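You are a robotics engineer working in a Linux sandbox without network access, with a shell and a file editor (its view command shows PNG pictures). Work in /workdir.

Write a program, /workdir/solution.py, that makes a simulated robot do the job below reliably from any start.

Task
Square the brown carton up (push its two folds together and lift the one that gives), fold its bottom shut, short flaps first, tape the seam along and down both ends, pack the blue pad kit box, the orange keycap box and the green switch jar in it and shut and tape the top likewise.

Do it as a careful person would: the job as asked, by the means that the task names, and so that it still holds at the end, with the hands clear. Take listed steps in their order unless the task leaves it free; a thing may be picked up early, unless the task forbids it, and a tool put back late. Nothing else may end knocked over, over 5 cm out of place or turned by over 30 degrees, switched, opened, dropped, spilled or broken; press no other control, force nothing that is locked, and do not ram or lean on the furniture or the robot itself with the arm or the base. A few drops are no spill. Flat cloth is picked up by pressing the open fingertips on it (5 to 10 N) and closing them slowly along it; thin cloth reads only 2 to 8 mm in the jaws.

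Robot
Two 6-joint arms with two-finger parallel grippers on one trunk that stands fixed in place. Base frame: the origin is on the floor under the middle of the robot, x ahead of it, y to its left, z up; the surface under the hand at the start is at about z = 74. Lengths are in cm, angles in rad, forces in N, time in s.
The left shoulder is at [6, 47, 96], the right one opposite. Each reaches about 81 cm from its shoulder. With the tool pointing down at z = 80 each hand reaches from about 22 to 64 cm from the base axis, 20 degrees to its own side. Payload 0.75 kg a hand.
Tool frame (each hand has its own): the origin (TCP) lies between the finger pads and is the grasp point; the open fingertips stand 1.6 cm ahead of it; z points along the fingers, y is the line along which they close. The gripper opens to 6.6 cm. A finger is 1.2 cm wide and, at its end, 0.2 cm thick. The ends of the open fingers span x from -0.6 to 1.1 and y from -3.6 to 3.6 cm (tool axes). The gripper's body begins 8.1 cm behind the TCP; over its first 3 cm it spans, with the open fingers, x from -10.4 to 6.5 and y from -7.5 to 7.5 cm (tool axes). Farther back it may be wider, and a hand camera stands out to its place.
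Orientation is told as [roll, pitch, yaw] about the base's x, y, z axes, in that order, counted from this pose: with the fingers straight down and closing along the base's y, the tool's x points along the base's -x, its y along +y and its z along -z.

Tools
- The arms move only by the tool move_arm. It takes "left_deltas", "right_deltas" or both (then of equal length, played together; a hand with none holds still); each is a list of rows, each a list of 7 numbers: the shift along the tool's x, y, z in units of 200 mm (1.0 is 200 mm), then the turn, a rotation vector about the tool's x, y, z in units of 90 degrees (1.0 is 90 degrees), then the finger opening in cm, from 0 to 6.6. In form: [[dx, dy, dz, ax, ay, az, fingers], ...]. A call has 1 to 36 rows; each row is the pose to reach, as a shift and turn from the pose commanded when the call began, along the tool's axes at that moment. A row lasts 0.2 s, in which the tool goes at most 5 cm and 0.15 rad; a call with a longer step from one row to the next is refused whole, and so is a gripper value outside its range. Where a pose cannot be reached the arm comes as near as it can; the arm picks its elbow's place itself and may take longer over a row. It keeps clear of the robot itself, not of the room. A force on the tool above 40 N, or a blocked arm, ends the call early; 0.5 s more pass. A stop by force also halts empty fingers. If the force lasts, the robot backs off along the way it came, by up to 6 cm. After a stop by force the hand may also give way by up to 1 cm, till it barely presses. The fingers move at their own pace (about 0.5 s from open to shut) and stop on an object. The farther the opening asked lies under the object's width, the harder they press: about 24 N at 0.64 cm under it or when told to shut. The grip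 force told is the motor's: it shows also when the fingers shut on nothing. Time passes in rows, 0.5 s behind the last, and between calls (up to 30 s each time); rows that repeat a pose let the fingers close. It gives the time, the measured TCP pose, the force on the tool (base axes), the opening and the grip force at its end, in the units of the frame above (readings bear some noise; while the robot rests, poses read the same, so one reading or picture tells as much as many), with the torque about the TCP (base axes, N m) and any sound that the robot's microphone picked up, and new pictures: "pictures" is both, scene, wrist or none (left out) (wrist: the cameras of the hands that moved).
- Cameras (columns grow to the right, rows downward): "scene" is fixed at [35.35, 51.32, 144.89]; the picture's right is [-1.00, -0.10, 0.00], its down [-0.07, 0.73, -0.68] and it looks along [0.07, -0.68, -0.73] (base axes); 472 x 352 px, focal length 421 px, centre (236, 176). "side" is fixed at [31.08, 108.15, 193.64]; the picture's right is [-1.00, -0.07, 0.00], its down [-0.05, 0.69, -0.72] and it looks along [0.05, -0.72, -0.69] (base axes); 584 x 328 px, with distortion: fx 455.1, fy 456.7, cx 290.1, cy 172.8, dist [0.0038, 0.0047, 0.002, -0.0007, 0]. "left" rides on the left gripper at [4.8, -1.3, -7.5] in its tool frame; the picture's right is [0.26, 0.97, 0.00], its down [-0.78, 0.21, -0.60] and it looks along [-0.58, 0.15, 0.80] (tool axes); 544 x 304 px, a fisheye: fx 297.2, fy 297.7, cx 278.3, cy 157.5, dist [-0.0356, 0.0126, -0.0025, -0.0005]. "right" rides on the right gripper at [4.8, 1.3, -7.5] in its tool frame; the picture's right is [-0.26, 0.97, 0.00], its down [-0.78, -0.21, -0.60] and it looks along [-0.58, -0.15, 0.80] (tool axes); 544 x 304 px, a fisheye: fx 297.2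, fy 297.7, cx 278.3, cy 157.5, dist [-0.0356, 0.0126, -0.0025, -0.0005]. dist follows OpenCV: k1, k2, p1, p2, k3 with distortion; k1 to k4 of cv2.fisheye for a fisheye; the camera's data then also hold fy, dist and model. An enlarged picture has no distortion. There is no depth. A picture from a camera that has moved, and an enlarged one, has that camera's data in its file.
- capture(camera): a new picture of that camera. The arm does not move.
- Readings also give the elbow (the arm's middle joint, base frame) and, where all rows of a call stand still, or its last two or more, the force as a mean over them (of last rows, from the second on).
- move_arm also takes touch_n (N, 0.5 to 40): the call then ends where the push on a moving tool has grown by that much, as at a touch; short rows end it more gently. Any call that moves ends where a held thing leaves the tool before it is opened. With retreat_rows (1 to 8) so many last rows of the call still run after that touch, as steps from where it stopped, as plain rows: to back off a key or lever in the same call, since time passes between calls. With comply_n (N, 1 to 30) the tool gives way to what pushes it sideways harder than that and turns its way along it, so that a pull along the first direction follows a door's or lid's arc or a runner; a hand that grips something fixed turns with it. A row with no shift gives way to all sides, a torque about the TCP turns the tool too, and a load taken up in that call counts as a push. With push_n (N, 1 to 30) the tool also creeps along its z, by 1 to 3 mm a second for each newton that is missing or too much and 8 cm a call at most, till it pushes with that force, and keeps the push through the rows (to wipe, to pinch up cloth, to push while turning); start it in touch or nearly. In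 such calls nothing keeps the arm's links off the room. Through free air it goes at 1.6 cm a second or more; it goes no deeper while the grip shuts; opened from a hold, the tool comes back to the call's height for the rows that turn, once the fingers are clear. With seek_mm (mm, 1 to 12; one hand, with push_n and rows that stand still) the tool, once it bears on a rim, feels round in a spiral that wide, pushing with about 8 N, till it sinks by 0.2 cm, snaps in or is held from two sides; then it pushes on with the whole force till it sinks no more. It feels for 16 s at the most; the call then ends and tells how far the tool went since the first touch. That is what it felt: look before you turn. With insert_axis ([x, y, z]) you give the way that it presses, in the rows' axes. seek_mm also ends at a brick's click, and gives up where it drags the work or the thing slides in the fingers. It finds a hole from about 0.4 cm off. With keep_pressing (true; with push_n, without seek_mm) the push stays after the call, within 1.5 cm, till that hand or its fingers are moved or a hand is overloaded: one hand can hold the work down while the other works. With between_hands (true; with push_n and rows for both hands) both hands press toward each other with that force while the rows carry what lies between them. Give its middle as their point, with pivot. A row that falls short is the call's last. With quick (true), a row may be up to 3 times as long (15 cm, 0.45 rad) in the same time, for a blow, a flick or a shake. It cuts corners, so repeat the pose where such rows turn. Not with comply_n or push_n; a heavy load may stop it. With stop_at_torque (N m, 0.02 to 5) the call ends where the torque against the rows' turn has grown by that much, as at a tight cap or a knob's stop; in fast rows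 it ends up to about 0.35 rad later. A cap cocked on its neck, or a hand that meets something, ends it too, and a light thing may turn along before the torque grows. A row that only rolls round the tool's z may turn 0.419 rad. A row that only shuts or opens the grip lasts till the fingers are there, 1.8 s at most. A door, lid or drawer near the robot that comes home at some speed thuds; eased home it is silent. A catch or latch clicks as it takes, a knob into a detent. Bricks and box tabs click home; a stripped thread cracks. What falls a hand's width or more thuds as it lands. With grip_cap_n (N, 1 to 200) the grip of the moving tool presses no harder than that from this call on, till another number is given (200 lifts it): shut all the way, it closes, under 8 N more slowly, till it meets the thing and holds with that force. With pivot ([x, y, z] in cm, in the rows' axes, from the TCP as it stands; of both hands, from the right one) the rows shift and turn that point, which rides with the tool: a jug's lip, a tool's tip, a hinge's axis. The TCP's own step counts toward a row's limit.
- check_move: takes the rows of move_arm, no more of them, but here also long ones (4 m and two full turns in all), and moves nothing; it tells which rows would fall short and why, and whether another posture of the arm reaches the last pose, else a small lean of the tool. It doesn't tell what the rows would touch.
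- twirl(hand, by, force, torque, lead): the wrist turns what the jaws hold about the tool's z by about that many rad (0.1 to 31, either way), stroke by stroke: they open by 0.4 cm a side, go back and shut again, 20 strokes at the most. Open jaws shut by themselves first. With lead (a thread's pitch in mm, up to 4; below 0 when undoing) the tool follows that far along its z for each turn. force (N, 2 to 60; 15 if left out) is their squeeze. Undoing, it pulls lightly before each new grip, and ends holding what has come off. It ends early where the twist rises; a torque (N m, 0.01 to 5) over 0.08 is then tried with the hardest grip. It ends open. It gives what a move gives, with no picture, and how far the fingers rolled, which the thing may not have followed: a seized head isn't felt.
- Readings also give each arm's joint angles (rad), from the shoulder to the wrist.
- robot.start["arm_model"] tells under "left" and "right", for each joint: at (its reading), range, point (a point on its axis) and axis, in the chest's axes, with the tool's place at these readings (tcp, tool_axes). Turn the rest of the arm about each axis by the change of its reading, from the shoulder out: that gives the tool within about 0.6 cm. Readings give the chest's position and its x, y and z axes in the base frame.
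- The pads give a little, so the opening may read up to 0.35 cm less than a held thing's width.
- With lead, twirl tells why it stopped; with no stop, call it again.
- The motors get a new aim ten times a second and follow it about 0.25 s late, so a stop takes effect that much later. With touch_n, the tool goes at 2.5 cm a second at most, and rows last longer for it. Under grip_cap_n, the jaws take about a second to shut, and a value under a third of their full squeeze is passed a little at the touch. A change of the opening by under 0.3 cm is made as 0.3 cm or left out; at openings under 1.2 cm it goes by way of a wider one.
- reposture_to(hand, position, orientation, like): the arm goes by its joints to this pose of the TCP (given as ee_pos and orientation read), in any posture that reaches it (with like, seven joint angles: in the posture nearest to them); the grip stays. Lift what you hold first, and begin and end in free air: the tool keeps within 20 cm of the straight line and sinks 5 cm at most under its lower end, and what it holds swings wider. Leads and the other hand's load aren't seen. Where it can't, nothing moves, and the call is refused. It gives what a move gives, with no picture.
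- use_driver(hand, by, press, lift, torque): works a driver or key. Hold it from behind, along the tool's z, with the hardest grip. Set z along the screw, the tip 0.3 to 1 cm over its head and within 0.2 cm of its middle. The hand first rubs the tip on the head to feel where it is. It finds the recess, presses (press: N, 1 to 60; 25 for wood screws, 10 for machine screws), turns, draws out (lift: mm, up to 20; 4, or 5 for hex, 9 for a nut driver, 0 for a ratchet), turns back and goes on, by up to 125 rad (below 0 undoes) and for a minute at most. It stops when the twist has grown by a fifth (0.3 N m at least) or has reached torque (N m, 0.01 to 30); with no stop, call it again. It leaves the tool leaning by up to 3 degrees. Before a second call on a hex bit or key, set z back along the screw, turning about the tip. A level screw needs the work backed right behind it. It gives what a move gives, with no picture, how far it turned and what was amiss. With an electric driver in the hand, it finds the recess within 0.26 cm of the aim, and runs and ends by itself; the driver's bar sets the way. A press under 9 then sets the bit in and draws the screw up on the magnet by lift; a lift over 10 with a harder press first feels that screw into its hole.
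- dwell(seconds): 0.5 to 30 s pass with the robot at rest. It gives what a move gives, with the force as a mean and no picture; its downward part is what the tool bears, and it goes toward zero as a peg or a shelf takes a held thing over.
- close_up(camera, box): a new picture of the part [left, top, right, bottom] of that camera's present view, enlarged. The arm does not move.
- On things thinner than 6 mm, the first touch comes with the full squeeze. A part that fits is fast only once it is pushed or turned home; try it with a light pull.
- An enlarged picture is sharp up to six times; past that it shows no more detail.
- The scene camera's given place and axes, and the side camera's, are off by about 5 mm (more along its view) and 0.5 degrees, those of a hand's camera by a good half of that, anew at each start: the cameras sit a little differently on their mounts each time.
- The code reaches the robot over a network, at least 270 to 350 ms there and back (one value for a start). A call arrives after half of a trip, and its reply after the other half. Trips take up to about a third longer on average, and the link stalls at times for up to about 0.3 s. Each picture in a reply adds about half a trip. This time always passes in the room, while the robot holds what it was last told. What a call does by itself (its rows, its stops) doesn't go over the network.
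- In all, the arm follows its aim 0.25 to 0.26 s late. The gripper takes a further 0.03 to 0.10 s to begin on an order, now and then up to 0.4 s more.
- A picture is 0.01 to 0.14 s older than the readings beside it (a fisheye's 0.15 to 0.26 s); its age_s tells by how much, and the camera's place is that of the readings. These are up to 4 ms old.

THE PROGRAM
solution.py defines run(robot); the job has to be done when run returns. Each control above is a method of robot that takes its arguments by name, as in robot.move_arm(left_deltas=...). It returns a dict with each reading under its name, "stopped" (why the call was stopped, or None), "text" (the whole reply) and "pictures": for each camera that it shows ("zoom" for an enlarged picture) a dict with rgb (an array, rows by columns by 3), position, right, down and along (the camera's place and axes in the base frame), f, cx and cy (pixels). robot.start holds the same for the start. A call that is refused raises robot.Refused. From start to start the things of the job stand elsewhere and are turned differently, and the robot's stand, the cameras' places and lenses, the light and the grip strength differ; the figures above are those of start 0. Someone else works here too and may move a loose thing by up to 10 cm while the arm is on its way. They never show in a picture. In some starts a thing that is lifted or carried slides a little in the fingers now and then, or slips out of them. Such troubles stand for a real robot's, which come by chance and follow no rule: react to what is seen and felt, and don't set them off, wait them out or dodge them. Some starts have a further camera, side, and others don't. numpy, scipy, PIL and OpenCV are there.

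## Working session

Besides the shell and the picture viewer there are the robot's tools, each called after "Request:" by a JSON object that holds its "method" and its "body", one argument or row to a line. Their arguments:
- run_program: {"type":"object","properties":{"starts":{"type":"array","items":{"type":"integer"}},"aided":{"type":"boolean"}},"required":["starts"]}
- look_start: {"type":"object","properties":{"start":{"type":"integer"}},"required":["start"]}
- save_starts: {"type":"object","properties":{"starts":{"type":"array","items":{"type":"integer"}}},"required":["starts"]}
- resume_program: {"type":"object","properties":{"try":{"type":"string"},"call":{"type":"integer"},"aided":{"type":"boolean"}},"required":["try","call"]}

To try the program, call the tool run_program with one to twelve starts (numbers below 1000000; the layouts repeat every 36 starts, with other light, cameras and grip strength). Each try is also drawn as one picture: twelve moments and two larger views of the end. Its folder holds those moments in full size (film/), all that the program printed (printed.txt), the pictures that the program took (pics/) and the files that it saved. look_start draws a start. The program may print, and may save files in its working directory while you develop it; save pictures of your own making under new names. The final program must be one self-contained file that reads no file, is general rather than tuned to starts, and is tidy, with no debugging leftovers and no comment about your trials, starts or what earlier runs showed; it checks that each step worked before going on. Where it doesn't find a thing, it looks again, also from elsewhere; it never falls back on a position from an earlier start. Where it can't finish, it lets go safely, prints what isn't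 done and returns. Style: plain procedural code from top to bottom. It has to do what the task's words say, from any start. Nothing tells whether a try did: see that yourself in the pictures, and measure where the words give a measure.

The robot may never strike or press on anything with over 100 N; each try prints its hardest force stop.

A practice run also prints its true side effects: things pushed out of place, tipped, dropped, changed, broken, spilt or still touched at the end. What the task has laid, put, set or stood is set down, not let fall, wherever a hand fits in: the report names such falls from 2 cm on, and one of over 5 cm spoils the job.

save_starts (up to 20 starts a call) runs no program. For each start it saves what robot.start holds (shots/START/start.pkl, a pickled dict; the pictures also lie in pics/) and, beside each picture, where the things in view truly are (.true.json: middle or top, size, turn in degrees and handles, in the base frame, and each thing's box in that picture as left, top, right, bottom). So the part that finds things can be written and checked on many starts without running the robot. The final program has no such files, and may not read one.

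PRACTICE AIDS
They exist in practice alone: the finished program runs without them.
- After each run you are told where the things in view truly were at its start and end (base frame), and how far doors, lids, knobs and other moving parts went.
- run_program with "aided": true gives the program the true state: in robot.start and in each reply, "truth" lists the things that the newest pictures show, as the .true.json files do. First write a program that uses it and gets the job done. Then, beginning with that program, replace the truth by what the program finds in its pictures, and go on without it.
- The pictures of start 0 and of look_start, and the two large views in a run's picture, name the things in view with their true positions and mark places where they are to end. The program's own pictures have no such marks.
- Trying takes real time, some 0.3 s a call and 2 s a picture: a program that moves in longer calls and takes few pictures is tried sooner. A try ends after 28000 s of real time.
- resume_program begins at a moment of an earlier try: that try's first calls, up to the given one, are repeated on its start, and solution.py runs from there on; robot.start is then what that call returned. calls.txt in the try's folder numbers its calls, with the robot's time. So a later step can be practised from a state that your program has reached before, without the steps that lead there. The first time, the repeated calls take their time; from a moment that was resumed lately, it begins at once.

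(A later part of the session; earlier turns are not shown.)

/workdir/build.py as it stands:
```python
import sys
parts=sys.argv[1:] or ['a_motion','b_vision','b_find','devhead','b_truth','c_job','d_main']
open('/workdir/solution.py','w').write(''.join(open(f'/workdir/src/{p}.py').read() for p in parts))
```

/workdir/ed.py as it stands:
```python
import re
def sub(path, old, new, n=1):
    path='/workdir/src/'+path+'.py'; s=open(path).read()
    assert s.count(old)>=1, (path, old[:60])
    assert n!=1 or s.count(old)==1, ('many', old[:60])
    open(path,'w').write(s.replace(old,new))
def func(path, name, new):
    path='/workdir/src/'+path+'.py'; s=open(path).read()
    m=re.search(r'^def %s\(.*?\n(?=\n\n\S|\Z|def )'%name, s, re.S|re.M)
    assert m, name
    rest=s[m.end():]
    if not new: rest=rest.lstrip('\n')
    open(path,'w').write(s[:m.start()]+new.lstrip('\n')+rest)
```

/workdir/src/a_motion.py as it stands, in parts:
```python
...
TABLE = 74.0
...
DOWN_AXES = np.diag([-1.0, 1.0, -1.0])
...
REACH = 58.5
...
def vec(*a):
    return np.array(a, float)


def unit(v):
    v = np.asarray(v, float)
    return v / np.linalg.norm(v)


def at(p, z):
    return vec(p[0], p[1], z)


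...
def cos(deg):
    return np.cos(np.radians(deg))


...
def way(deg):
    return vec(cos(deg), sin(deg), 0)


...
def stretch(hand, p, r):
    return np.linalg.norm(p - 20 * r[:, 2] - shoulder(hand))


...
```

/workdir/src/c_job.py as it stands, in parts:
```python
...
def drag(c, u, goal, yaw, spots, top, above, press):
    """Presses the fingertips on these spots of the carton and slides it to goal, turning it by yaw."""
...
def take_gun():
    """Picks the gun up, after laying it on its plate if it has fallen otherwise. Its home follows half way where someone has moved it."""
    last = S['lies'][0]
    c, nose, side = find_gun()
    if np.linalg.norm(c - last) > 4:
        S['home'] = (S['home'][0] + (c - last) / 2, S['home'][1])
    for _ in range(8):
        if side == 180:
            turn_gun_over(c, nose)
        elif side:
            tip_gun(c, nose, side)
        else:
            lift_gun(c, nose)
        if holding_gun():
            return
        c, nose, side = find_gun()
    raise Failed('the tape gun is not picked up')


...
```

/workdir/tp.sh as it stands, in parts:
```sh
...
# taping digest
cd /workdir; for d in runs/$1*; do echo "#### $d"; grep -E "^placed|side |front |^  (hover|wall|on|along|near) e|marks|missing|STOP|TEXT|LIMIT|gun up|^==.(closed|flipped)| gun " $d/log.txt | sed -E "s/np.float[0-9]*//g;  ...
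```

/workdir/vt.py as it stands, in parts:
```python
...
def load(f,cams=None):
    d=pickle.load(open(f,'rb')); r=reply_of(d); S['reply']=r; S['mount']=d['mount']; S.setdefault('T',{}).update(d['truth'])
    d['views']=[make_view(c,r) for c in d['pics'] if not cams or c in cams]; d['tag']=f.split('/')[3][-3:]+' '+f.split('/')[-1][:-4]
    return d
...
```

```bash
cd /workdir; for s in 165 170 172 173 174 176 177; do echo == $s; grep -vE "tube|err \[.*\] w|^  #3|^edge|tilt 0$|LIMIT|== dropped|thud" runs/085_start$s/log.txt | sed -E "s/array//g; s/ +/ /g" | cut -c1-130 | head -48; done
```

```text
== 165
 gun up r p=[ 35.2 -48.1 88.1] err=[-0.4 -0.1 -0.3] F=[ 2. -1. -7.] o=2.18 g=32.5
DROPPED 0 0.32 ([50.2, -34.2, 76.7], -113.0, 174)
 #12 gun (([ 54.2, -32.7]), -106, 180) err [2.7 1.3] 1 tilt 176
 gun off home [13.5 15.3] -96
 #13 gun (([ 54.1, -32.7]), -105, 180) err [2.1 1.4] 1 tilt 174
 #14 gun (([ 52.4, -34.7]), -104, 180) err [ 0.3 -0.7] 1 tilt 176
 #15 gun (([ 52.9, -34.6]), -102, 180) err [ 0.5 -0.6] 2 tilt 174
 hanging r p=[ 54.9 -48. 103. ] err=[ 0. -0.1 -1. ] F=[ 4. 0. -4.] o=2.18 g=32.0
 on nose r p=[ 54.9 -48. 103. ] err=[ 0. -0.1 1.5] F=[ 6. 0. 15.] o=2.18 g=32.3
 laid r p=[ 28.9 -48. 77.2] err=[ 0.1 -0. 0.3] F=[-5. -2. 11.] o=2.21 g=7.8
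 gun up r p=[ 36.5 -49. 87.9] err=[-0.3 0. -0.5] F=[ 1. -3. -7.] o=2.18 g=32.4
 gun off home [-0.8 -1.6] -6
 gun up r p=[ 35.5 -48.9 88. ] err=[-0.3 0.1 -0.4] F=[ 1. -3. -9.] o=2.18 g=32.9
DROPPED 1 0 ([47.3, -58.5, 76.9], 62.0, 0)
 gun off home [ 6.5 -11.1] 72
 gun up r p=[ 45.9 -63.5 86. ] err=[-0.4 0. -0.9] F=[ 4. -2. -8.] o=2.18 g=32.9
 gun off home [ 0.5 -1.9] -6
 gun up r p=[ 36.4 -49.4 88.2] err=[-0.3 -0.1 -0.2] F=[ 1. -2. -9.] o=2.18 g=32.2
DROPPED 2 0.66 ([44.1, -26.4, 77.3], -12.0, 174)
 gun off home [ 5.2 22.3] -1
 hanging r p=[ 54.8 -48.1 103.5] err=[-0.1 -0.2 -0.5] F=[-1. -1. -3.] o=2.25 g=31.7
 on nose r p=[ 55. -48.3 98.2] err=[ 0.1 -0.3 -0.1] F=[11. 1. 6.] o=2.25 g=32.3
 STOPPED 398 stopped in row 19 (right hand): the force on the tool passed its limit at 50 N (the readings are from after th
 laid r p=[ 39.7 -48. 97.5] err=[0. 0. 0.] F=[-6. -0. -1.] o=2.32 g=10.4
 #40 gun (([ 37.1, -52.9]), -78, -90) err [ 0.6 -0.6] 4 tilt 90
 #41 gun (([ 37.5, -52.7]), -78, -90) err [ 1. -0.4] 4 tilt 90
 TEXT 433 right hand out of reach, approached as far as the arm can: row 5 (row 5: the arm can't take that pose from this posture;
 tipped r p=[ 35.6 -44.1 79.2] err=[0. 0. 0.] F=[ 6. 2. -2.] o=3.4 g=29.7
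 gun up r p=[ 35. -48.3 86.7] err=[ 0.6 0.3 -0.2] F=[ 5. -1. -9.] o=2.21 g=31.8
 gun off home [-1.6 -1.4] -6
== 170
 gun up r p=[ 33.8 -46.4 86.8] err=[-0.2 -0.1 -0.1] F=[ 1. 1. -9.] o=2.18 g=20.5
DROPPED 0 0.55 ([43.8, -29.5, 76.9], -68.0, 180)
 #11 gun (([ 44.7, -29.7]), -68, 180) err [ 0.9 -0.2] 0 tilt 180
 gun off home [ 6.1 17.9] -45
 #12 gun (([ 44.7, -29.7]), -69, 180) err [ 0.9 -0.2] -1 tilt 180
 #13 gun (([ 43.8, -29.9]), -68, 180) err [-0. -0.4] 0 tilt 180
 #14 gun (([ 43.7, -29.5]), -68, 180) err [-0.1 -0. ] 0 tilt 180
 hanging r p=[ 54.9 -47.6 103.4] err=[-0. -0. -0.6] F=[-14. 1. -9.] o=2.18 g=20.9
 on nose r p=[ 54.9 -47.7 100.5] err=[ 0. -0.1 0. ] F=[12. -0. 8.] o=2.18 g=20.4
 laid r p=[ 31.1 -47.6 77. ] err=[-0.1 -0. 0.1] F=[-4. 0. 2.] o=3.87 g=7.2
 gun up r p=[ 37.5 -52.2 86.6] err=[-0.2 0.2 -0.4] F=[ 2. 0. -9.] o=2.18 g=20.7
 gun off home [-1.2 -1.3] -8
 gun up r p=[ 33. -47.8 86.7] err=[-0.2 0.1 -0.2] F=[ 1. -1. -10.] o=2.18 g=20.7
DROPPED 1 0 ([37.3, -45.1, 76.7], 20.0, 175)
 #23 gun (([ 36.9, -46. ]), 19, 180) err [ 0. -1.2] 0 tilt 176
 gun off home [-1.7 1.6] 42
 #24 gun (([ 36.7, -45.3]), 17, 180) err [ 0.1 -1.1] -1 tilt 175
 #25 gun (([ 36.6, -44.7]), 19, 180) err [ 0.2 -0.7] 1 tilt 176
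 #26 gun (([ 36.2, -44. ]), 19, 180) err [-0. -0.3] 1 tilt 174
 TEXT 256 right hand out of reach, approached as far as the arm can: row 2 (row 2: the arm would meet the robot's body; short by 1
 #27 gun (([ 35.8, -43.7]), 16, 180) err [ 0.1 -0.5] -1 tilt 176
 #28 gun (([ 35.8, -43.4]), 16, 180) err [ 0.4 -0.6] 0 tilt 176
 #29 gun (([ 36.7, -42.3]), 17, 180) err [1.5 0.1] 1 tilt 175
 TEXT 286 right hand out of reach, approached as far as the arm can: row 1 (row 1: the arm would meet the robot's body; short by 1
 TEXT 306 right hand out of reach, approached as far as the arm can: row 3 (row 3: the arm would meet the robot's body; short by 0
 TEXT 312 right hand out of reach, approached as far as the arm can: row 1 (row 1: the arm would meet the robot's body; short by 1
 TEXT 330 right hand out of reach, approached as far as the arm can: row 3 (row 3: the arm would meet the robot's body; short by 2
 TEXT 336 right hand out of reach, approached as far as the arm can: row 1 (row 1: the arm would meet the robot's body; short by 1
 TEXT 354 right hand out of reach, approached as far as the arm can: row 3 (row 3: the arm would meet the robot's body; short by 1
 TEXT 360 right hand out of reach, approached as far as the arm can: row 1 (row 1: the arm would meet the robot's body; short by 1
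 #40 gun (([ 33.5, -39.7]), 10, 180) err [ 0.4 -0.5] 1 tilt 176
 TEXT 381 right hand out of reach, approached as far as the arm can: row 3 (row 3: the arm would meet the robot's body; short by 1
 #41 gun (([ 33.4, -39.4]), 10, 180) err [ 0.3 -0.2] 1 tilt 176
 TEXT 387 right hand out of reach, approached as far as the arm can: row 1 (row 1: the arm would meet the robot's body; short by 1
 #42 gun (([ 33.4, -40. ]), 8, 180) err [ 0.3 -0.8] -1 tilt 176
 #43 gun (([ 33.6, -39.6]), 10, 180) err [ 0.5 -0.4] 1 tilt 176
 TEXT 406 right hand out of reach, approached as far as the arm can: row 3 (row 3: the arm would meet the robot's body; short by 1
 #44 gun (([ 33.4, -39.4]), 10, 180) err [ 0.3 -0.2] 1 tilt 176
 TEXT 412 right hand out of reach, approached as far as the arm can: row 1 (row 1: the arm would meet the robot's body; short by 1
 #45 gun (([ 33.4, -40. ]), 8, 180) err [ 0.3 -0.8] -1 tilt 176
 #46 gun (([ 33.6, -39.6]), 10, 180) err [ 0.5 -0.4] 1 tilt 176
 TEXT 430 right hand out of reach, approached as far as the arm can: row 3 (row 3: the arm would meet the robot's body; short by 1
 #47 gun (([ 33.4, -39.4]), 10, 180) err [ 0.3 -0.2] 1 tilt 176
 TEXT 436 right hand out of reach, approached as far as the arm can: row 1 (row 1: the arm would meet the robot's body; short by 1
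 #48 gun (([ 33.4, -40. ]), 8, 180) err [ 0.3 -0.8] -1 tilt 176
FAILED the tape gun is not picked up
== 172
 gun up r p=[ 39.2 -47.4 86.6] err=[-0.2 0.1 -0.4] F=[ 1. 0. -7.] o=2.18 g=32.2
DROPPED 0 0.12 ([33.0, -29.0, 77.7], -118.0, 3)
 #11 gun (([ 31.1, -29.6]), -118, 0) err [-1.9 -0.6] 0 tilt 3
 gun off home [-12.1 16. ] -123
 #12 gun (([ 31. , -29.6]), -118, 0) err [-2. -0.6] 0 tilt 3
 #13 gun (([ 32.9, -29.6]), -121, 0) err [-0.1 -0.6] -3 tilt 3
 #14 gun (([ 32.9, -29.3]), -121, 0) err [-0.1 -0.3] -3 tilt 3
 TEXT 125 stopped in row 3 (right hand): the held thing left the tool; the commanded pose is now the measured one
 STOPPED 125 stopped in row 3 (right hand): the held thing left the tool; the commanded pose is now the measured one
 gun up r p=[ 33.4 -24.9 79.7] err=[-0. 0. -0.] F=[-0. 0. -2.] o=2.18 g=32.0
 gun off home [-3.4 0.9] 13
 STOPPED 169 stopped in row 3 (right hand): the force on the tool passed its limit at 53 N (the readings are from after the
 gun up r p=[ 36.1 -47.6 80.3] err=[-0. -0. 0.] F=[ 1. -2. 0.] o=4.97 g=0.4
 gun up r p=[ 37.3 -48. 87.1] err=[-0. 0.1 0.1] F=[ 1. 2. -7.] o=2.18 g=32.7
 gun off home [-1.4 1.5] 13
 TEXT 245 stopped in row 9 (right hand): the held thing left the tool; the commanded pose is now the measured one
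 STOPPED 245 stopped in row 9 (right hand): the held thing left the tool; the commanded pose is now the measured one
 gun up r p=[ 38.2 -47.2 87.2] err=[ 0. -0.1 -0. ] F=[-1. -0. -1.] o=5.06 g=0.0
 gun up r p=[ 37.4 -49.3 86.8] err=[-0.1 -0.1 -0.2] F=[ 1. 0. -5.] o=2.18 g=32.4
DROPPED 1 0 ([40.5, -56.9, 78.9], 47.0, 90)
 gun off home [ -2.4 -11. ] 39
 tipped r p=[ 34.3 -63.1 79.9] err=[ 0.1 0.1 -0.3] F=[-7. 5. -0.] o=3.39 g=30.0
 TEXT 326 right hand out of reach, approached as far as the arm can: row 5 (row 5: joint 5 at its end (1 is at the shoulder); shor
 gun up r p=[ 36.2 -60.5 86.8] err=[-0.3 -0. -0.2] F=[ 0. 2. -7.] o=2.18 g=32.1
 gun off home [-1.7 1.2] 13
 STOPPED 392 stopped in row 3 (right hand): the force on the tool passed its limit at 42 N (the readings are from after the
 gun up r p=[ 37. -47.5 79.8] err=[0. 0. 0.] F=[ 1. -1. -6.] o=4.97 g=0.0
 gun up r p=[ 38.2 -47.8 86.9] err=[-0.2 -0. -0. ] F=[ 0. 2. -6.] o=2.18 g=32.0
DROPPED 2 0.21 ([62.5, -20.5, 76.7], -98.0, 176)
 #52 gun (([ 60.1, -19.7]), -95, 180) err [-2.4 0.8] 3 tilt 176
 gun off home [16.9 25.8] -100
 #53 gun (([ 59.8, -19.8]), -96, 180) err [-2.7 0.7] 2 tilt 176
 #54 gun (([ 62. , -20.7]), -102, 180) err [-0.5 -0.2] -4 tilt 176
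 TEXT 507 right hand out of reach, approached as far as the arm can: row 1 (row 1: joint 2 at its end (1 is at the shoulder); shor
 #55 gun (([ 62.7, -20.4]), -99, 180) err [0.2 0.1] -1 tilt 176
 TEXT 513 right hand out of reach, approached as far as the arm can: row 1 (row 1: joint 2 at its end (1 is at the shoulder); shor
 #56 gun (([ 60. , -19.9]), -95, 180) err [-2.5 0.6] 3 tilt 176
 #57 gun (([ 62.5, -20.5]), -100, 180) err [ 0. -0.] -2 tilt 176
 TEXT 534 right hand out of reach, approached as far as the arm can: row 3 (row 3: joint 2 at its end (1 is at the shoulder); shor
 #58 gun (([ 62.5, -20.6]), -99, 180) err [ 0. -0.1] -1 tilt 176
 TEXT 540 right hand out of reach, approached as far as the arm can: row 1 (row 1: joint 2 at its end (1 is at the shoulder); shor
 #59 gun (([ 59.9, -19.8]), -95, 180) err [-2.6 0.7] 3 tilt 176
 #60 gun None [62.5, -20.5, 76.7]
 #61 gun (([ 59.9, -19.9]), -95, 180) err [-2.6 0.6] 3 tilt 176
 #62 gun None [62.5, -20.5, 76.7]
 #63 gun (([ 59.9, -19.9]), -95, 180) err [-2.6 0.6] 3 tilt 176
 #64 gun None [62.5, -20.5, 76.7]
 #65 gun (([ 59.8, -19.8]), -96, 180) err [-2.7 0.7] 2 tilt 176
== 173
 gun up r p=[ 45. -47. 86.4] err=[-0.2 -0.1 -0.5] F=[ 4. -1. -7.] o=2.18 g=32.4
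DROPPED 0 0.05 ([30.3, -26.3, 76.9], -46.0, 0)
 gun off home [-19.3 19.7] -28
 gun up r p=[ 25.9 -24.7 86.6] err=[-0.2 0.2 -0.4] F=[ 1. 1. -9.] o=2.18 g=32.7
 gun off home [-0.9 0.7] 3
 gun up r p=[ 44. -46.5 86.4] err=[-0.3 0. -0.6] F=[ 1. -1. -9.] o=2.18 g=32.2
DROPPED 1 0 ([45.0, -69.4, 76.9], 27.0, 0)
 gun off home [ -5.3 -22.5] 45
 STOPPED 215 stopped in row 9 (right hand): the arm was blocked (hand on something outside); the commanded pose is now the 
 gun up r p=[ 43.7 -69.3 83.6] err=[ 0. -0. -0.2] F=[-3. 4. -2.] o=2.18 g=32.5
 STOPPED 218 stopped in row 4 (right hand): the arm was blocked (hand on something outside); the commanded pose is now the 
 gun off home [-1.8 -0.6] 0
 gun up r p=[ 42.9 -47.6 86.4] err=[-0.3 0.1 -0.5] F=[ 4. -2. -6.] o=2.18 g=32.2
DROPPED 2 0.34 ([52.4, -34.6, 76.7], -105.0, 176)
 gun off home [ 3.2 13.6] -86
 hanging r p=[ 55. -46.3 103. ] err=[ 0.1 0.1 -1. ] F=[16. 0. 1.] o=2.18 g=32.7
 on nose r p=[ 54.9 -46.3 102.9] err=[-0. 0.1 1.4] F=[ 7. 1. 14.] o=2.18 g=32.5
 laid r p=[ 28.9 -46.3 77. ] err=[0.1 0.1 0.1] F=[-2. -1. 2.] o=3.26 g=6.3
 gun up r p=[ 37. -49.9 86.6] err=[-0.1 -0.1 -0.3] F=[ 1. -1. -7.] o=2.18 g=32.1
 gun off home [-0.6 0.5] 2
== 174
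 #4 orang (([50.4, 11.5]), 90, 4.8) err [0.6 0.5] 0
 #4 green (([59.9, 9.7]), 0, 5.0) err [-0.4 0.7] 0
 #4 gun (([ 48. , -51.8]), -10, 0) None
 gun up r p=[ 44. -52.5 87.5] err=[-0.4 0.2 -1. ] F=[ 2. -0. -11.] o=2.16 g=32.4
DROPPED 0 0.64 ([53.6, -18.2, 77.9], -30.0, 175)
 #10 gun (([ 52.9, -17.3]), -29, 180) err [-0.7 0.9] 1 tilt 175
 gun off home [ 4.9 34.5] -19
 #11 gun (([ 53.1, -17.3]), -29, 180) err [-0.5 0.9] 1 tilt 175
 #12 gun (([ 54.1, -17.6]), -30, 180) err [0.5 0.6] 0 tilt 175
 #13 gun (([ 54.2, -18.5]), -31, 180) err [ 0.6 -0.3] -1 tilt 175
 hanging r p=[ 55. -52. 102.6] err=[ 0.1 -0.2 -1.4] F=[19. -1. 0.] o=2.16 g=32.4
 on nose r p=[ 55. -52. 101.5] err=[ 0.1 -0.2 -0.3] F=[14. -1. 6.] o=2.16 g=32.2
 laid r p=[ 30.3 -52. 77.2] err=[ 0.1 -0.2 0.3] F=[-5. 0. 11.] o=2.2 g=8.5
 gun up r p=[ 35.4 -51.6 88. ] err=[-0.5 -0. -0.4] F=[ 0. 0. -11.] o=2.16 g=32.9
 gun off home [-0.4 -0.9] -2
 gun up r p=[ 43.2 -53. 87.6] err=[-0.4 -0. -0.8] F=[ 0. -1. -10.] o=2.16 g=32.8
DROPPED 1 0 None
FAILED the tape gun is not found
== 176
 gun up r p=[ 35.5 -43.5 86.8] err=[-0.3 -0. -0.2] F=[ 2. -0. -8.] o=2.17 g=32.1
DROPPED 0 0.64 ([40.8, -26.3, 79.8], -68.0, 88)
 #8 gun (([ 42.2, -26.3]), -66, -90) err [ 1.4 -0. ] 2 tilt 88
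 gun off home [ 1.5 16.9] -57
 #9 gun (([ 42.3, -26.4]), -66, -90) err [ 1.5 -0.1] 2 tilt 88
 #10 gun (([ 41.2, -26.3]), -65, -90) err [0.4 0. ] 3 tilt 88
 #11 gun (([ 41.1, -25.9]), -65, -90) err [0.3 0.4] 3 tilt 88
 tipped r p=[ 37.2 -18.8 79.7] err=[-0.4 -0.2 -0.5] F=[2. 2. 0.] o=3.3 g=32.5
 #12 gun (([ 42.7, -28.8]), -93, 0) err [ 1.8 -0.1] 1 tilt 3
 #13 gun (([ 41.3, -28.8]), -91, 0) err [ 0.4 -0.1] 3 tilt 3
 #14 gun (([ 41.1, -28.4]), -91, 0) err [0.2 0.3] 3 tilt 3
 gun up r p=[ 39.5 -24.1 86. ] err=[ 0. 0.2 -1. ] F=[-2. -2. -7.] o=1.95 g=33.1
 gun off home [ 0.4 -0.8] -2
 gun up r p=[ 36.1 -45.4 86.8] err=[-0.3 -0.3 -0.2] F=[ 2. 0. -9.] o=2.2 g=31.9
DROPPED 1 0 ([25.7, -45.1, 76.7], 76.0, 176)
 #20 gun (([ 26.9, -45. ]), 77, 180) err [1.2 0.1] 1 tilt 176
 gun off home [-13.8 -1.8] 87
 #29 gun (([ 27.9, -43.6]), 77, 180) err [2.2 1.5] 1 tilt 176
 TEXT 273 right hand out of reach, approached as far as the arm can: row 3 (row 3: the arm would meet the robot's body; short by 1
 TEXT 279 right hand out of reach, approached as far as the arm can: row 1 (row 1: the arm would meet the robot's body; short by 1
 TEXT 334 right hand out of reach, approached as far as the arm can: row 2 (row 2: the arm would meet the robot's body; short by 0
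 #40 gun (([ 25.3, -45.6]), 79, 180) err [-0.4 -0.5] 3 tilt 176
 TEXT 340 right hand out of reach, approached as far as the arm can: row 1 (row 1: the arm would meet the robot's body; short by 1
 #48 gun (([ 26.6, -48.1]), 76, 180) err [ 0.9 -3. ] 0 tilt 176
 #49 gun (([ 25.6, -45.9]), 79, 180) err [-0.1 -0.8] 3 tilt 176
 TEXT 402 right hand out of reach, approached as far as the arm can: row 2 (row 2: the arm would meet the robot's body; short by 0
 #50 gun (([ 25.3, -45.6]), 79, 180) err [-0.4 -0.5] 3 tilt 176
 TEXT 408 right hand out of reach, approached as far as the arm can: row 1 (row 1: the arm would meet the robot's body; short by 1
 #58 gun (([ 26.5, -48.1]), 77, 180) err [ 0.8 -3. ] 1 tilt 176
 #59 gun (([ 25.7, -45.9]), 79, 180) err [-0. -0.8] 3 tilt 176
 TEXT 468 right hand out of reach, approached as far as the arm can: row 2 (row 2: the arm would meet the robot's body; short by 0
 #60 gun (([ 25.3, -45.5]), 79, 180) err [-0.4 -0.4] 3 tilt 176
 TEXT 474 right hand out of reach, approached as far as the arm can: row 1 (row 1: the arm would meet the robot's body; short by 1
 #68 gun (([ 26.6, -48.1]), 77, 180) err [ 0.9 -3. ] 1 tilt 176
 #69 gun (([ 25.6, -45.9]), 79, 180) err [-0.1 -0.8] 3 tilt 176
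 TEXT 536 right hand out of reach, approached as far as the arm can: row 2 (row 2: the arm would meet the robot's body; short by 0
 #70 gun (([ 25.3, -45.5]), 79, 180) err [-0.4 -0.4] 3 tilt 176
 TEXT 542 right hand out of reach, approached as far as the arm can: row 1 (row 1: the arm would meet the robot's body; short by 1
 #80 gun (([ 27.9, -43.7]), 77, 180) err [2.2 1.4] 1 tilt 176
 #81 gun (([ 25.9, -46. ]), 79, 180) err [ 0.2 -0.9] 3 tilt 176
 TEXT 614 right hand out of reach, approached as far as the arm can: row 3 (row 3: the arm would meet the robot's body; short by 1
 #82 gun (([ 25.4, -45.7]), 80, 180) err [-0.3 -0.6] 4 tilt 176
 TEXT 620 right hand out of reach, approached as far as the arm can: row 1 (row 1: the arm would meet the robot's body; short by 1
 #89 gun (([ 26.5, -48.1]), 77, 180) err [ 0.8 -3. ] 1 tilt 176
 #90 gun (([ 25.6, -45.8]), 79, 180) err [-0.1 -0.7] 3 tilt 176
 TEXT 676 right hand out of reach, approached as far as the arm can: row 2 (row 2: the arm would meet the robot's body; short by 1
 #91 gun (([ 25.3, -45.5]), 79, 180) err [-0.4 -0.4] 3 tilt 176
 TEXT 682 right hand out of reach, approached as far as the arm can: row 1 (row 1: the arm would meet the robot's body; short by 1
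== 177
 gun up r p=[ 38.2 -59.3 86.3] err=[-0.4 -0. -0.7] F=[ 1. -1. -9.] o=2.17 g=32.4
DROPPED 0 0.34 ([53.7, -38.2, 77.0], -90.0, 172)
 #11 gun (([ 53.8, -37. ]), -87, 180) err [0.1 1.2] 3 tilt 172
 gun off home [11. 20.9] -80
 #12 gun (([ 53.8, -37.1]), -88, 180) err [0.1 1.1] 2 tilt 172
 #13 gun (([ 53.8, -38.3]), -89, 180) err [ 0.1 -0.1] 1 tilt 172
 #14 gun (([ 53.8, -38.5]), -90, 180) err [ 0.1 -0.3] 0 tilt 172
 hanging r p=[ 54.9 -58.2 103.1] err=[ 0. -0.3 -0.9] F=[ 4. -2. -5.] o=2.17 g=32.3
 on nose r p=[ 54.8 -58.2 102.3] err=[-0.1 -0.3 0.1] F=[13. -3. 8.] o=2.17 g=32.8
 laid r p=[ 29.7 -58.3 77.2] err=[ 0.3 -0.4 0.3] F=[-4. -0. 6.] o=2.37 g=8.4
 gun up r p=[ 36.3 -59.4 86.5] err=[-0.4 0.1 -0.4] F=[ 1. -0. -10.] o=2.17 g=32.5
 gun off home [-0.3 0.7] 3
 gun up r p=[ 37.8 -59.3 86.4] err=[-0.3 -0.1 -0.5] F=[ 0. -0. -8.] o=2.17 g=32.7
DROPPED 1 0 ([41.3, -50.5, 90.1], 40.0, 103)
FAILED the tape gun is not found
```

```bash
cd /workdir && export OMP_NUM_THREADS=1 OPENBLAS_NUM_THREADS=1 && cat > e1.py <<'E'
from ed import *
sub('c_job','''    for _ in range(8):
        if side == 180:
''','''    for tries in range(9):
        grip = at(c, TABLE + 3) - (10.5 if side else 5.3) * nose
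        awkward = grip[0] < 27 + 4 * max(nose[0], 0) or stretch('right', grip, DOWN_AXES) > REACH
        if awkward and side % 180 == 0 and tries % 3 < 2:
            drag(c, nose, c + 10 * unit(vec(48, -47, TABLE) - c), 0, {'right': vec(2.5, 0, 0)}, TABLE + 5.7, 6, 0.4)
        elif side == 180:
''')
E
PYTHONPATH=. python3 e1.py; python3 - <<'E'
import glob,json,re
# where do guns lie at the start: would any count as awkward?
import numpy as np
from vt import *
G=[]
for f in glob.glob('/workdir/shots/*/pics/*.true.json')+glob.glob('/workdir/shots/*/*.true.json'):
    T=json.load(open(f)); T=T if isinstance(T,list) else T.get('things',[])
    for t in T:
        if t['name']=='red tape gun': G.append((*t['centre'][:2],t['yaw']))
G=np.unique(np.array(G),axis=0); print(len(G))
for x,y,a in G:
    g=vec(x,y,77)-5.3*way(a); m=g[0]-27-4*max(cos(a),0); s=stretch('right',g,DOWN_AXES)
    if m<2.5 or s>52: print(x,y,a,round(m,1),round(s,1))
E
```

```text
7
```

```bash
cd /workdir && export OMP_NUM_THREADS=1 OPENBLAS_NUM_THREADS=1 && python3 build.py && python3 dry.py 3 | tail -5; cat final.py dg.sh
```

```text
   gun off home [0. 0.] 0
   marks 100 100 | 100 | 100 100
missing []
closed END []
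The carton is packed, shut and taped.
import re
src=''.join(open(f'/workdir/src/{p}.py').read() for p in ('a_motion','b_vision','b_find','c_job','d_main'))
out=''.join(l.replace('#final ','') for l in src.splitlines(True) if not l.rstrip().endswith('#dev'))
open('/workdir/solution.py','w').write(out); print(len(out.splitlines()),'lines')
#!/bin/bash
# digest: marks and placings
cd /workdir; for d in runs/$1*; do echo "## ${d: -3}"; grep -E "marks|^== (flipped|longs|standing|packed|cleared)|gun off|STOPPED|thud|END|CRASH" $d/log.txt | sed -E 's/ +/ /g; s/\[ /[/g' | awk '/marks/{split($0,a,"|"); n=split(a[2],b," "); m=999; for(i=1;i<=n;i++) if(b[i]<m){m=b[i];k=i}; printf "M%s| %d@%d |%s\n",a[1],m,k,a[3]; next} /STOPPED/{printf "STOP%s(%s) ", $2, substr($0,length($0)-75,0) ($0~/left the tool/?"left":$0~/force/?"force":"?"); next} /thud/{printf "THUD%s ",$2; next} {printf "%s; ", $0}' | sed -E 's/ marks//; s/call [0-9]+ //g; s/== //g; s/ gun off home /g/; s/\.([] ])/\1/g'; echo; done
```

Request:
{"method": "run_program", "body": {
  "starts": [180,181,182,183,184,185,186,187,188,189,190,176],
  "aided": true
}}

```text
start 180: the program ran to its end; ended at 2247 s after 1519 calls; force stops 0; side effects: none; picture: runs/086_start180/film.png
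truly, at the start (base frame, cm): brown carton middle [39.6, -15.0, 74.2], turned -97.0 degrees; blue pad kit box middle [33.4, 8.4, 75.9], turned 163.0 degrees; brown carton inside top [35.2, -14.4, 81.8], turned -97.0 degrees; orange keycap box middle [45.7, 14.4, 75.3], turned -87.0 degrees; green switch jar middle [53.6, 9.1, 76.2], turned -69.0 degrees; brown carton back wall middle [37.7, -29.8, 75.1], turned to 178.0 degrees (shut 90.0, open 0.0); brown carton back bottom flap middle [28.9, -28.7, 75.1], turned to 0.0 degrees (shut 90.0, open 0.0); brown carton front bottom flap middle [30.8, -13.9, 74.2], turned to 0.0 degrees (shut 90.0, open 0.0); brown carton left wall middle [40.0, -11.5, 74.8], turned to 2.0 degrees (shut 90.0, open 0.0); brown carton left bottom flap middle [31.6, -10.4, 74.8], turned to 0.0 degrees (shut 90.0, open 0.0); brown carton back top flap middle [46.5, -31.0, 75.1], turned to 0.0 degrees (shut 90.0, open 0.0); brown carton front top flap middle [48.4, -16.1, 74.2], turned to 0.0 degrees (shut 90.0, open 0.0); brown carton left top flap middle [48.5, -12.5, 74.8], turned to 0.0 degrees (shut 90.0, open 0.0); green plug middle [43.4, 38.5, 74.5], turned -90.0 degrees; leaflet middle [73.2, -20.8, 87.3], turned -109.0 degrees; green cable middle [33.8, 43.5, 74.3]
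truly, at the end (base frame, cm): brown carton middle [37.9, 5.0, 79.2], turned -14.0 degrees; brown carton back top flap middle [34.8, -6.1, 84.3], turned to 90.3 degrees (shut 90.0, open 0.0); brown carton front top flap middle [37.0, 1.3, 84.3], turned to 90.3 degrees (shut 90.0, open 0.0); brown carton left top flap middle [28.7, -0.7, 83.9], turned to 90.0 degrees (shut 90.0, open 0.0); brown carton back wall middle [33.9, -9.8, 79.2], turned to 88.8 degrees (shut 90.0, open 0.0); green cable middle [33.8, 43.5, 74.3]; green plug middle [43.4, 38.5, 74.5], turned -90.0 degrees; brown carton left wall middle [25.0, 0.3, 79.2], turned to 91.2 degrees (shut 90.0, open 0.0); brown carton right top flap middle [43.1, -4.1, 83.9], turned to 90.0 degrees (shut 90.0, open 0.0); brown carton right wall middle [46.8, -5.1, 79.2], turned to 91.2 degrees (shut 90.0, open 0.0)
truly, parts that move: brown carton back wall turns from 90 (shut) to 0 (open) degrees: 178 at the start, 45 to 178 on the way, 88.8 at the end; brown carton back bottom flap turns from 90 (shut) to 0 (open) degrees: 0 at the start, -6.4 to 90.3 on the way, 90 at the end; brown carton front bottom flap turns from 90 (shut) to 0 (open) degrees: 0 at the start, -5.2 to 90.3 on the way, 90 at the end; brown carton left wall turns from 90 (shut) to 0 (open) degrees: 2 at the start, 2 to 135 on the way, 91.2 at the end; brown carton left bottom flap turns from 90 (shut) to 0 (open) degrees: 0 at the start, 0 to 149.9 on the way, 89.7 at the end; brown carton back top flap turns from 90 (shut) to 0 (open) degrees: 0 at the start, -67.1 to 90.3 on the way, 90.3 at the end; brown carton front top flap turns from 90 (shut) to 0 (open) degrees: 0 at the start, -60.6 to 90.3 on the way, 90.3 at the end; brown carton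 left top flap turns from 90 (shut) to 0 (open) degrees: 0 at the start, -1.1 to 134.8 on the way, 90 at the end
The carton is packed, shut and taped.

start 181: the program ran to its end; ended at 2277 s after 1485 calls; force stops 0; side effects: none; picture: runs/086_start181/film.png
truly, at the start (base frame, cm): blue pad kit box middle [38.6, 10.1, 75.9], turned 55.0 degrees; brown carton inside top [42.4, -9.1, 81.8], turned -107.0 degrees; orange keycap box middle [48.8, 17.7, 75.3], turned -93.0 degrees; green switch jar middle [59.0, 9.5, 76.2], turned -95.0 degrees; brown carton left bottom flap middle [39.6, -4.6, 74.8], turned to 0.0 degrees (shut 90.0, open 0.0); brown carton front bottom flap middle [38.2, -7.8, 74.2], turned to 0.0 degrees (shut 90.0, open 0.0); brown carton back bottom flap middle [33.7, -22.1, 75.1], turned to 0.0 degrees (shut 90.0, open 0.0); brown carton left wall middle [47.7, -7.1, 74.8], turned to 2.0 degrees (shut 90.0, open 0.0); brown carton right bottom flap middle [33.0, -25.6, 74.4], turned to -0.0 degrees (shut 90.0, open 0.0); brown carton back wall middle [42.2, -24.8, 75.1], turned to 178.0 degrees (shut 90.0, open 0.0); brown carton right wall middle [41.1, -28.1, 74.4], turned to 2.0 degrees (shut 90.0, open 0.0); brown carton left top flap middle [55.8, -9.6, 74.8], turned to 0.0 degrees (shut 90.0, open 0.0); brown carton back top flap middle [50.7, -27.4, 75.1], turned to 0.0 degrees (shut 90.0, open 0.0); brown carton front top flap middle [55.1, -13.1, 74.2], turned to 0.0 degrees (shut 90.0, open 0.0); green plug middle [48.4, 38.5, 74.5], turned -90.0 degrees; brown carton right top flap middle [49.2, -30.7, 74.4], turned to -0.0 degrees (shut 90.0, open 0.0)
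truly, at the end (base frame, cm): brown carton middle [38.9, 5.5, 79.2], turned -13.0 degrees; brown carton front top flap middle [38.0, 1.8, 84.3], turned to 90.3 degrees (shut 90.0, open 0.0); brown carton left top flap middle [29.7, -0.4, 83.9], turned to 90.0 degrees (shut 90.0, open 0.0); brown carton back top flap middle [35.9, -5.7, 84.3], turned to 90.3 degrees (shut 90.0, open 0.0); brown carton back wall middle [35.0, -9.4, 79.2], turned to 88.4 degrees (shut 90.0, open 0.0); green cable middle [38.8, 43.5, 74.3]; brown carton left wall middle [26.0, 0.6, 79.2], turned to 91.6 degrees (shut 90.0, open 0.0); green plug middle [48.4, 38.5, 74.5], turned -90.0 degrees; brown carton right top flap middle [44.1, -3.5, 83.9], turned to 90.0 degrees (shut 90.0, open 0.0); brown carton back bottom flap middle [35.9, -5.7, 74.2], turned to 90.0 degrees (shut 90.0, open 0.0)
truly, parts that move: brown carton left bottom flap turns from 90 (shut) to 0 (open) degrees: 0 at the start, 0 to 147.3 on the way, 89.7 at the end; brown carton front bottom flap turns from 90 (shut) to 0 (open) degrees: 0 at the start, -3.3 to 90.3 on the way, 90 at the end; brown carton back bottom flap turns from 90 (shut) to 0 (open) degrees: 0 at the start, -3.3 to 90.3 on the way, 90 at the end; brown carton left wall turns from 90 (shut) to 0 (open) degrees: 2 at the start, 2 to 135 on the way, 91.6 at the end; brown carton right bottom flap turns from 90 (shut) to 0 (open) degrees: -0 at the start, -0 to 152.7 on the way, 89.7 at the end; brown carton back wall turns from 90 (shut) to 0 (open) degrees: 178 at the start, 45 to 178 on the way, 88.4 at the end; brown carton right wall turns from 90 (shut) to 0 (open) degrees: 2 at the start, 2 to 135 on the way, 91.6 at the end; brown carton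 left top flap turns from 90 (shut) to 0 (open) degrees: 0 at the start, -1.6 to 138.4 on the way, 90 at the end
The carton is packed, shut and taped.

start 182: the program ran to its end; ended at 2179 s after 1418 calls; force stops 0; side effects: none; picture: runs/086_start182/film.png
truly, at the start (base frame, cm): brown carton middle [37.3, -19.0, 74.2], turned -90.0 degrees; blue pad kit box middle [27.0, 1.2, 75.9], turned -17.0 degrees; brown carton inside top [32.8, -19.0, 81.8], turned -90.0 degrees; orange keycap box middle [38.9, 9.5, 75.3], turned -95.0 degrees; green switch jar middle [50.3, 4.0, 76.2], turned -90.0 degrees; brown carton back top flap middle [46.2, -34.0, 75.1], turned to 0.0 degrees (shut 90.0, open 0.0); brown carton right top flap middle [45.8, -37.5, 74.4], turned to -0.0 degrees (shut 90.0, open 0.0); brown carton back wall middle [37.3, -34.0, 75.1], turned to 178.0 degrees (shut 90.0, open 0.0); brown carton right wall middle [37.3, -37.5, 74.4], turned to 2.0 degrees (shut 90.0, open 0.0); red tape gun middle [39.3, -57.0, 76.9], turned -10.0 degrees; brown carton right bottom flap middle [28.8, -37.5, 74.4], turned to -0.0 degrees (shut 90.0, open 0.0); brown carton back bottom flap middle [28.4, -34.0, 75.1], turned to 0.0 degrees (shut 90.0, open 0.0); brown carton front top flap middle [46.2, -19.0, 74.2], turned to 0.0 degrees (shut 90.0, open 0.0); leaflet middle [68.3, -25.0, 87.3], turned -90.0 degrees; brown carton left top flap middle [45.8, -15.5, 74.8], turned to 0.0 degrees (shut 90.0, open 0.0); brown carton left wall middle [37.3, -15.5, 74.8], turned to 2.0 degrees (shut 90.0, open 0.0)
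truly, at the end (base frame, cm): brown carton middle [39.5, 5.2, 79.2], turned -17.0 degrees; green cable middle [28.8, 38.5, 74.3]; green plug middle [38.4, 33.5, 74.5], turned -90.0 degrees; brown carton left top flap middle [30.1, 0.0, 83.9], turned to 90.0 degrees (shut 90.0, open 0.0); brown carton front top flap middle [38.3, 1.6, 84.3], turned to 90.3 degrees (shut 90.0, open 0.0); brown carton back top flap middle [36.0, -5.8, 84.3], turned to 90.3 degrees (shut 90.0, open 0.0); brown carton back wall middle [34.9, -9.5, 79.2], turned to 90.0 degrees (shut 90.0, open 0.0); brown carton left wall middle [26.5, 1.2, 79.2], turned to 90.0 degrees (shut 90.0, open 0.0); green plug middle [38.4, 43.5, 74.5], turned -90.0 degrees; brown carton right top flap middle [44.2, -4.3, 83.9], turned to 90.0 degrees (shut 90.0, open 0.0); second keyboard half middle [49.8, 38.7, 76.1], turned -90.0 degrees; blue plug middle [38.1, 48.2, 74.4], turned -90.0 degrees; red tape gun middle [39.2, -57.3, 76.9], turned -9.0 degrees; brown carton back bottom flap middle [36.0, -5.8, 74.2], turned to 90.0 degrees (shut 90.0, open 0.0)
truly, parts that move: brown carton back top flap turns from 90 (shut) to 0 (open) degrees: 0 at the start, -68.9 to 90.3 on the way, 90.3 at the end; brown carton right top flap turns from 90 (shut) to 0 (open) degrees: -0 at the start, -0 to 129.2 on the way, 90 at the end; brown carton back wall turns from 90 (shut) to 0 (open) degrees: 178 at the start, 45 to 178 on the way, 90 at the end; brown carton right wall turns from 90 (shut) to 0 (open) degrees: 2 at the start, 2 to 135 on the way, 90 at the end; brown carton right bottom flap turns from 90 (shut) to 0 (open) degrees: -0 at the start, -0 to 151.5 on the way, 89.7 at the end; brown carton back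 bottom flap turns from 90 (shut) to 0 (open) degrees: 0 at the start, -5 to 90.4 on the way, 90 at the end; brown carton front top flap turns from 90 (shut) to 0 (open) degrees: 0 at the start, -67.2 to 90.3 on the way, 90.3 at the end; brown carton left top flap turns from 90 (shut) to 0 (open) degrees: 0 at the start, -1.8 to 144.2 on the way, 90 at the end
The carton is packed, shut and taped.

start 183: the program ran to its end; ended at 572 s after 352 calls; force stops 0; side effects: none; picture: runs/086_start183/film.png
truly, at the start (base frame, cm): brown carton middle [36.3, -21.1, 74.2], turned -78.0 degrees; blue pad kit box middle [26.2, 10.4, 75.9], turned -55.0 degrees; brown carton inside top [32.0, -22.1, 81.8], turned -78.0 degrees; orange keycap box middle [39.9, 3.9, 75.3], turned 55.0 degrees; green switch jar middle [50.4, 4.8, 76.2], turned -115.0 degrees; brown carton left wall middle [35.6, -17.7, 74.8], turned to 2.0 degrees (shut 90.0, open 0.0); brown carton left bottom flap middle [27.3, -19.5, 74.8], turned to 0.0 degrees (shut 90.0, open 0.0); brown carton left top flap middle [43.9, -15.9, 74.8], turned to 0.0 degrees (shut 90.0, open 0.0); brown carton front bottom flap middle [27.6, -23.0, 74.2], turned to 0.0 degrees (shut 90.0, open 0.0); brown carton front top flap middle [45.0, -19.3, 74.2], turned to 0.0 degrees (shut 90.0, open 0.0); brown carton back wall middle [39.5, -35.8, 75.1], turned to 178.0 degrees (shut 90.0, open 0.0); brown carton back bottom flap middle [30.8, -37.7, 75.1], turned to 0.0 degrees (shut 90.0, open 0.0); brown carton back top flap middle [48.2, -33.9, 75.1], turned to 0.0 degrees (shut 90.0, open 0.0); brown carton right wall middle [40.2, -39.2, 74.4], turned to 2.0 degrees (shut 90.0, open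 0.0); brown carton right bottom flap middle [31.9, -41.0, 74.4], turned to -0.0 degrees (shut 90.0, open 0.0); green plug middle [38.4, 33.5, 74.5], turned -90.0 degrees
truly, at the end (base frame, cm): brown carton middle [42.6, -15.5, 74.2], turned -162.0 degrees; blue pad kit box middle [32.1, 25.5, 75.9], turned 1.0 degrees; brown carton inside top [41.2, -11.3, 81.8], turned -162.0 degrees; orange keycap box middle [51.2, 19.3, 75.3], turned 135.0 degrees; green switch jar middle [59.0, 26.3, 76.3], turned 35.0 degrees; brown carton back top flap middle [36.0, -27.1, 85.9], turned to -1.0 degrees (shut 90.0, open 0.0); brown carton back wall middle [33.2, -18.6, 85.9], turned to 131.2 degrees (shut 90.0, open 0.0); brown carton right top flap middle [30.1, -28.6, 79.9], turned to 0.9 degrees (shut 90.0, open 0.0); brown carton back bottom flap middle [30.5, -10.5, 87.4], turned to -24.5 degrees (shut 90.0, open 0.0); brown carton right wall middle [27.3, -20.6, 79.9], turned to 48.8 degrees (shut 90.0, open 0.0); brown carton right bottom flap middle [24.7, -12.5, 79.9], turned to -0.1 degrees (shut 90.0, open 0.0); green cable middle [28.8, 38.5, 74.3]; green plug middle [38.4, 33.5, 74.5], turned -90.0 degrees; brown carton left top flap middle [51.2, -21.6, 80.2], turned to -1.0 degrees (shut 90.0, open 0.0); green plug middle [38.4, 43.5, 74.5], turned -90.0 degrees; brown carton front top flap middle [45.4, -23.9, 74.3], turned to 1.1 degrees (shut 90.0, open 0.0)
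truly, parts that move: brown carton left wall turns from 90 (shut) to 0 (open) degrees: 2 at the start, 2 to 135 on the way, 48.8 at the end; brown carton left bottom flap turns from 90 (shut) to 0 (open) degrees: 0 at the start, 0 to 0.4 on the way, 0.3 at the end; brown carton left top flap turns from 90 (shut) to 0 (open) degrees: 0 at the start, -2.6 to 0 on the way, -1 at the end; brown carton front bottom flap turns from 90 (shut) to 0 (open) degrees: 0 at the start, 0 to 1.1 on the way, 1.1 at the end; brown carton front top flap turns from 90 (shut) to 0 (open) degrees: 0 at the start, 0 to 4 on the way, 1.1 at the end; brown carton back wall turns from 90 (shut) to 0 (open) degrees: 178 at the start, 45 to 178 on the way, 131.2 at the end; brown carton back bottom flap turns from 90 (shut) to 0 (open) degrees: 0 at the start, -33 to 1.6 on the way, -24.5 at the end; brown carton back top flap turns from 90 (shut) to 0 (open) degrees: 0 at the start, -1.8 to 0 on the way, -1 at the end
Not done: the lying carton is not found, and the steps after that are not done

start 184: the program ran to its end; ended at 2714 s after 1792 calls; force stops 0; side effects: none; picture: runs/086_start184/film.png
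truly, at the start (base frame, cm): brown carton middle [48.6, -23.3, 74.2], turned -118.0 degrees; blue pad kit box middle [36.0, 4.7, 75.9], turned -84.0 degrees; brown carton inside top [44.7, -21.2, 81.8], turned -118.0 degrees; orange keycap box middle [46.4, 7.5, 75.3], turned -100.0 degrees; green switch jar middle [57.5, 4.5, 76.2], turned -88.0 degrees; brown carton back wall middle [41.5, -36.5, 75.1], turned to 178.0 degrees (shut 90.0, open 0.0); brown carton back top flap middle [49.3, -40.7, 75.1], turned to 0.0 degrees (shut 90.0, open 0.0); brown carton back bottom flap middle [33.7, -32.3, 75.1], turned to 0.0 degrees (shut 90.0, open 0.0); brown carton front top flap middle [56.4, -27.5, 74.2], turned to 0.0 degrees (shut 90.0, open 0.0); brown carton left wall middle [50.2, -20.2, 74.8], turned to 2.0 degrees (shut 90.0, open 0.0); brown carton left top flap middle [57.7, -24.3, 74.8], turned to 0.0 degrees (shut 90.0, open 0.0); brown carton front bottom flap middle [40.8, -19.1, 74.2], turned to 0.0 degrees (shut 90.0, open 0.0); brown carton left bottom flap middle [42.8, -16.2, 74.8], turned to 0.0 degrees (shut 90.0, open 0.0); red tape gun middle [58.7, -61.8, 76.9], turned -5.0 degrees; leaflet middle [75.5, -23.6, 87.3], turned -107.0 degrees; green plug middle [48.4, 33.5, 74.5], turned -90.0 degrees
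truly, at the end (base frame, cm): brown carton middle [38.5, 4.1, 79.2], turned -14.0 degrees; brown carton back top flap middle [35.9, -7.1, 84.3], turned to 90.3 degrees (shut 90.0, open 0.0); brown carton front top flap middle [37.6, 0.4, 84.3], turned to 90.3 degrees (shut 90.0, open 0.0); brown carton left top flap middle [29.6, -1.6, 83.9], turned to 90.0 degrees (shut 90.0, open 0.0); brown carton back wall middle [35.0, -10.8, 79.2], turned to 90.4 degrees (shut 90.0, open 0.0); green cable middle [38.8, 38.5, 74.3]; brown carton left wall middle [25.9, -0.7, 79.2], turned to 89.6 degrees (shut 90.0, open 0.0); green plug middle [48.4, 33.5, 74.5], turned -90.0 degrees; brown carton right top flap middle [43.9, -5.1, 83.9], turned to 90.0 degrees (shut 90.0, open 0.0); green plug middle [48.4, 43.5, 74.5], turned -90.0 degrees; brown carton front bottom flap middle [37.6, 0.4, 74.2], turned to 90.0 degrees (shut 90.0, open 0.0)
truly, parts that move: brown carton back wall turns from 90 (shut) to 0 (open) degrees: 178 at the start, 45 to 178 on the way, 90.4 at the end; brown carton back top flap turns from 90 (shut) to 0 (open) degrees: 0 at the start, -66.1 to 90.3 on the way, 90.3 at the end; brown carton back bottom flap turns from 90 (shut) to 0 (open) degrees: 0 at the start, -5.3 to 90.4 on the way, 90 at the end; brown carton front top flap turns from 90 (shut) to 0 (open) degrees: 0 at the start, -72.8 to 90.3 on the way, 90.3 at the end; brown carton left wall turns from 90 (shut) to 0 (open) degrees: 2 at the start, 2 to 135 on the way, 89.6 at the end; brown carton left top flap turns from 90 (shut) to 0 (open) degrees: 0 at the start, 0 to 146.1 on the way, 90 at the end; brown carton front bottom flap turns from 90 (shut) to 0 (open) degrees: 0 at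 the start, -3.9 to 90.3 on the way, 90 at the end; brown carton left bottom flap turns from 90 (shut) to 0 (open) degrees: 0 at the start, 0 to 148.9 on the way, 89.7 at the end
The carton is packed, shut and taped.

start 185: the program ran to its end; ended at 2477 s after 1586 calls; force stops 5, the hardest at 45 N; side effects: none; picture: runs/086_start185/film.png
truly, at the start (base frame, cm): brown carton middle [36.0, -18.3, 74.2], turned -83.0 degrees; blue pad kit box middle [28.0, 12.1, 75.9], turned 65.0 degrees; brown carton inside top [31.6, -18.9, 81.8], turned -83.0 degrees; orange keycap box middle [39.2, 3.7, 75.3], turned 95.0 degrees; green switch jar middle [46.9, 8.1, 76.2], turned -68.0 degrees; brown carton back wall middle [37.7, -33.2, 75.1], turned to 178.0 degrees (shut 90.0, open 0.0); brown carton back top flap middle [46.6, -32.2, 75.1], turned to 0.0 degrees (shut 90.0, open 0.0); brown carton back bottom flap middle [28.9, -34.3, 75.1], turned to 0.0 degrees (shut 90.0, open 0.0); brown carton left wall middle [35.6, -14.9, 74.8], turned to 2.0 degrees (shut 90.0, open 0.0); brown carton front top flap middle [44.8, -17.3, 74.2], turned to 0.0 degrees (shut 90.0, open 0.0); brown carton front bottom flap middle [27.2, -19.4, 74.2], turned to 0.0 degrees (shut 90.0, open 0.0); brown carton left top flap middle [44.0, -13.9, 74.8], turned to 0.0 degrees (shut 90.0, open 0.0); brown carton left bottom flap middle [27.2, -15.8, 74.8], turned to 0.0 degrees (shut 90.0, open 0.0); leaflet middle [66.0, -17.8, 87.3], turned -102.0 degrees; red tape gun middle [47.8, -56.2, 76.9], turned -25.0 degrees; green plug middle [38.4, 38.5, 74.5], turned -90.0 degrees
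truly, at the end (base frame, cm): brown carton middle [37.7, 5.0, 79.2], turned -14.0 degrees; brown carton front top flap middle [36.7, 1.3, 84.3], turned to 90.3 degrees (shut 90.0, open 0.0); brown carton left top flap middle [28.8, -0.5, 83.9], turned to 90.0 degrees (shut 90.0, open 0.0); brown carton back top flap middle [35.0, -6.2, 84.3], turned to 90.3 degrees (shut 90.0, open 0.0); green cable middle [28.8, 43.5, 74.3]; brown carton back wall middle [34.1, -9.9, 79.2], turned to 90.9 degrees (shut 90.0, open 0.0); brown carton left wall middle [25.0, 0.4, 79.2], turned to 89.1 degrees (shut 90.0, open 0.0); brown carton right top flap middle [43.0, -4.3, 83.9], turned to 90.0 degrees (shut 90.0, open 0.0); second keyboard half middle [49.8, 43.7, 76.1], turned -90.0 degrees; brown carton back bottom flap middle [35.0, -6.2, 74.2], turned to 90.0 degrees (shut 90.0, open 0.0); red tape gun middle [47.7, -54.7, 76.9], turned -21.0 degrees
truly, parts that move: brown carton back wall turns from 90 (shut) to 0 (open) degrees: 178 at the start, 45 to 178 on the way, 90.9 at the end; brown carton back top flap turns from 90 (shut) to 0 (open) degrees: 0 at the start, -71.7 to 90.3 on the way, 90.3 at the end; brown carton back bottom flap turns from 90 (shut) to 0 (open) degrees: 0 at the start, -3.8 to 90.3 on the way, 90 at the end; brown carton left wall turns from 90 (shut) to 0 (open) degrees: 2 at the start, 2 to 135 on the way, 89.1 at the end; brown carton front top flap turns from 90 (shut) to 0 (open) degrees: 0 at the start, -70.7 to 90.3 on the way, 90.3 at the end; brown carton front bottom flap turns from 90 (shut) to 0 (open) degrees: 0 at the start, -3.6 to 90.3 on the way, 90 at the end; brown carton left top flap turns from 90 (shut) to 0 (open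) degrees: 0 at the start, -2.9 to 146.3 on the way, 90 at the end; brown carton left bottom flap turns from 90 (shut) to 0 (open) degrees: 0 at the start, 0 to 153.4 on the way, 89.7 at the end
The carton is packed, shut and taped.

start 186: the program ran to its end; ended at 2549 s after 1661 calls; force stops 0; side effects: switch jar was dropped, not set down; picture: runs/086_start186/film.png
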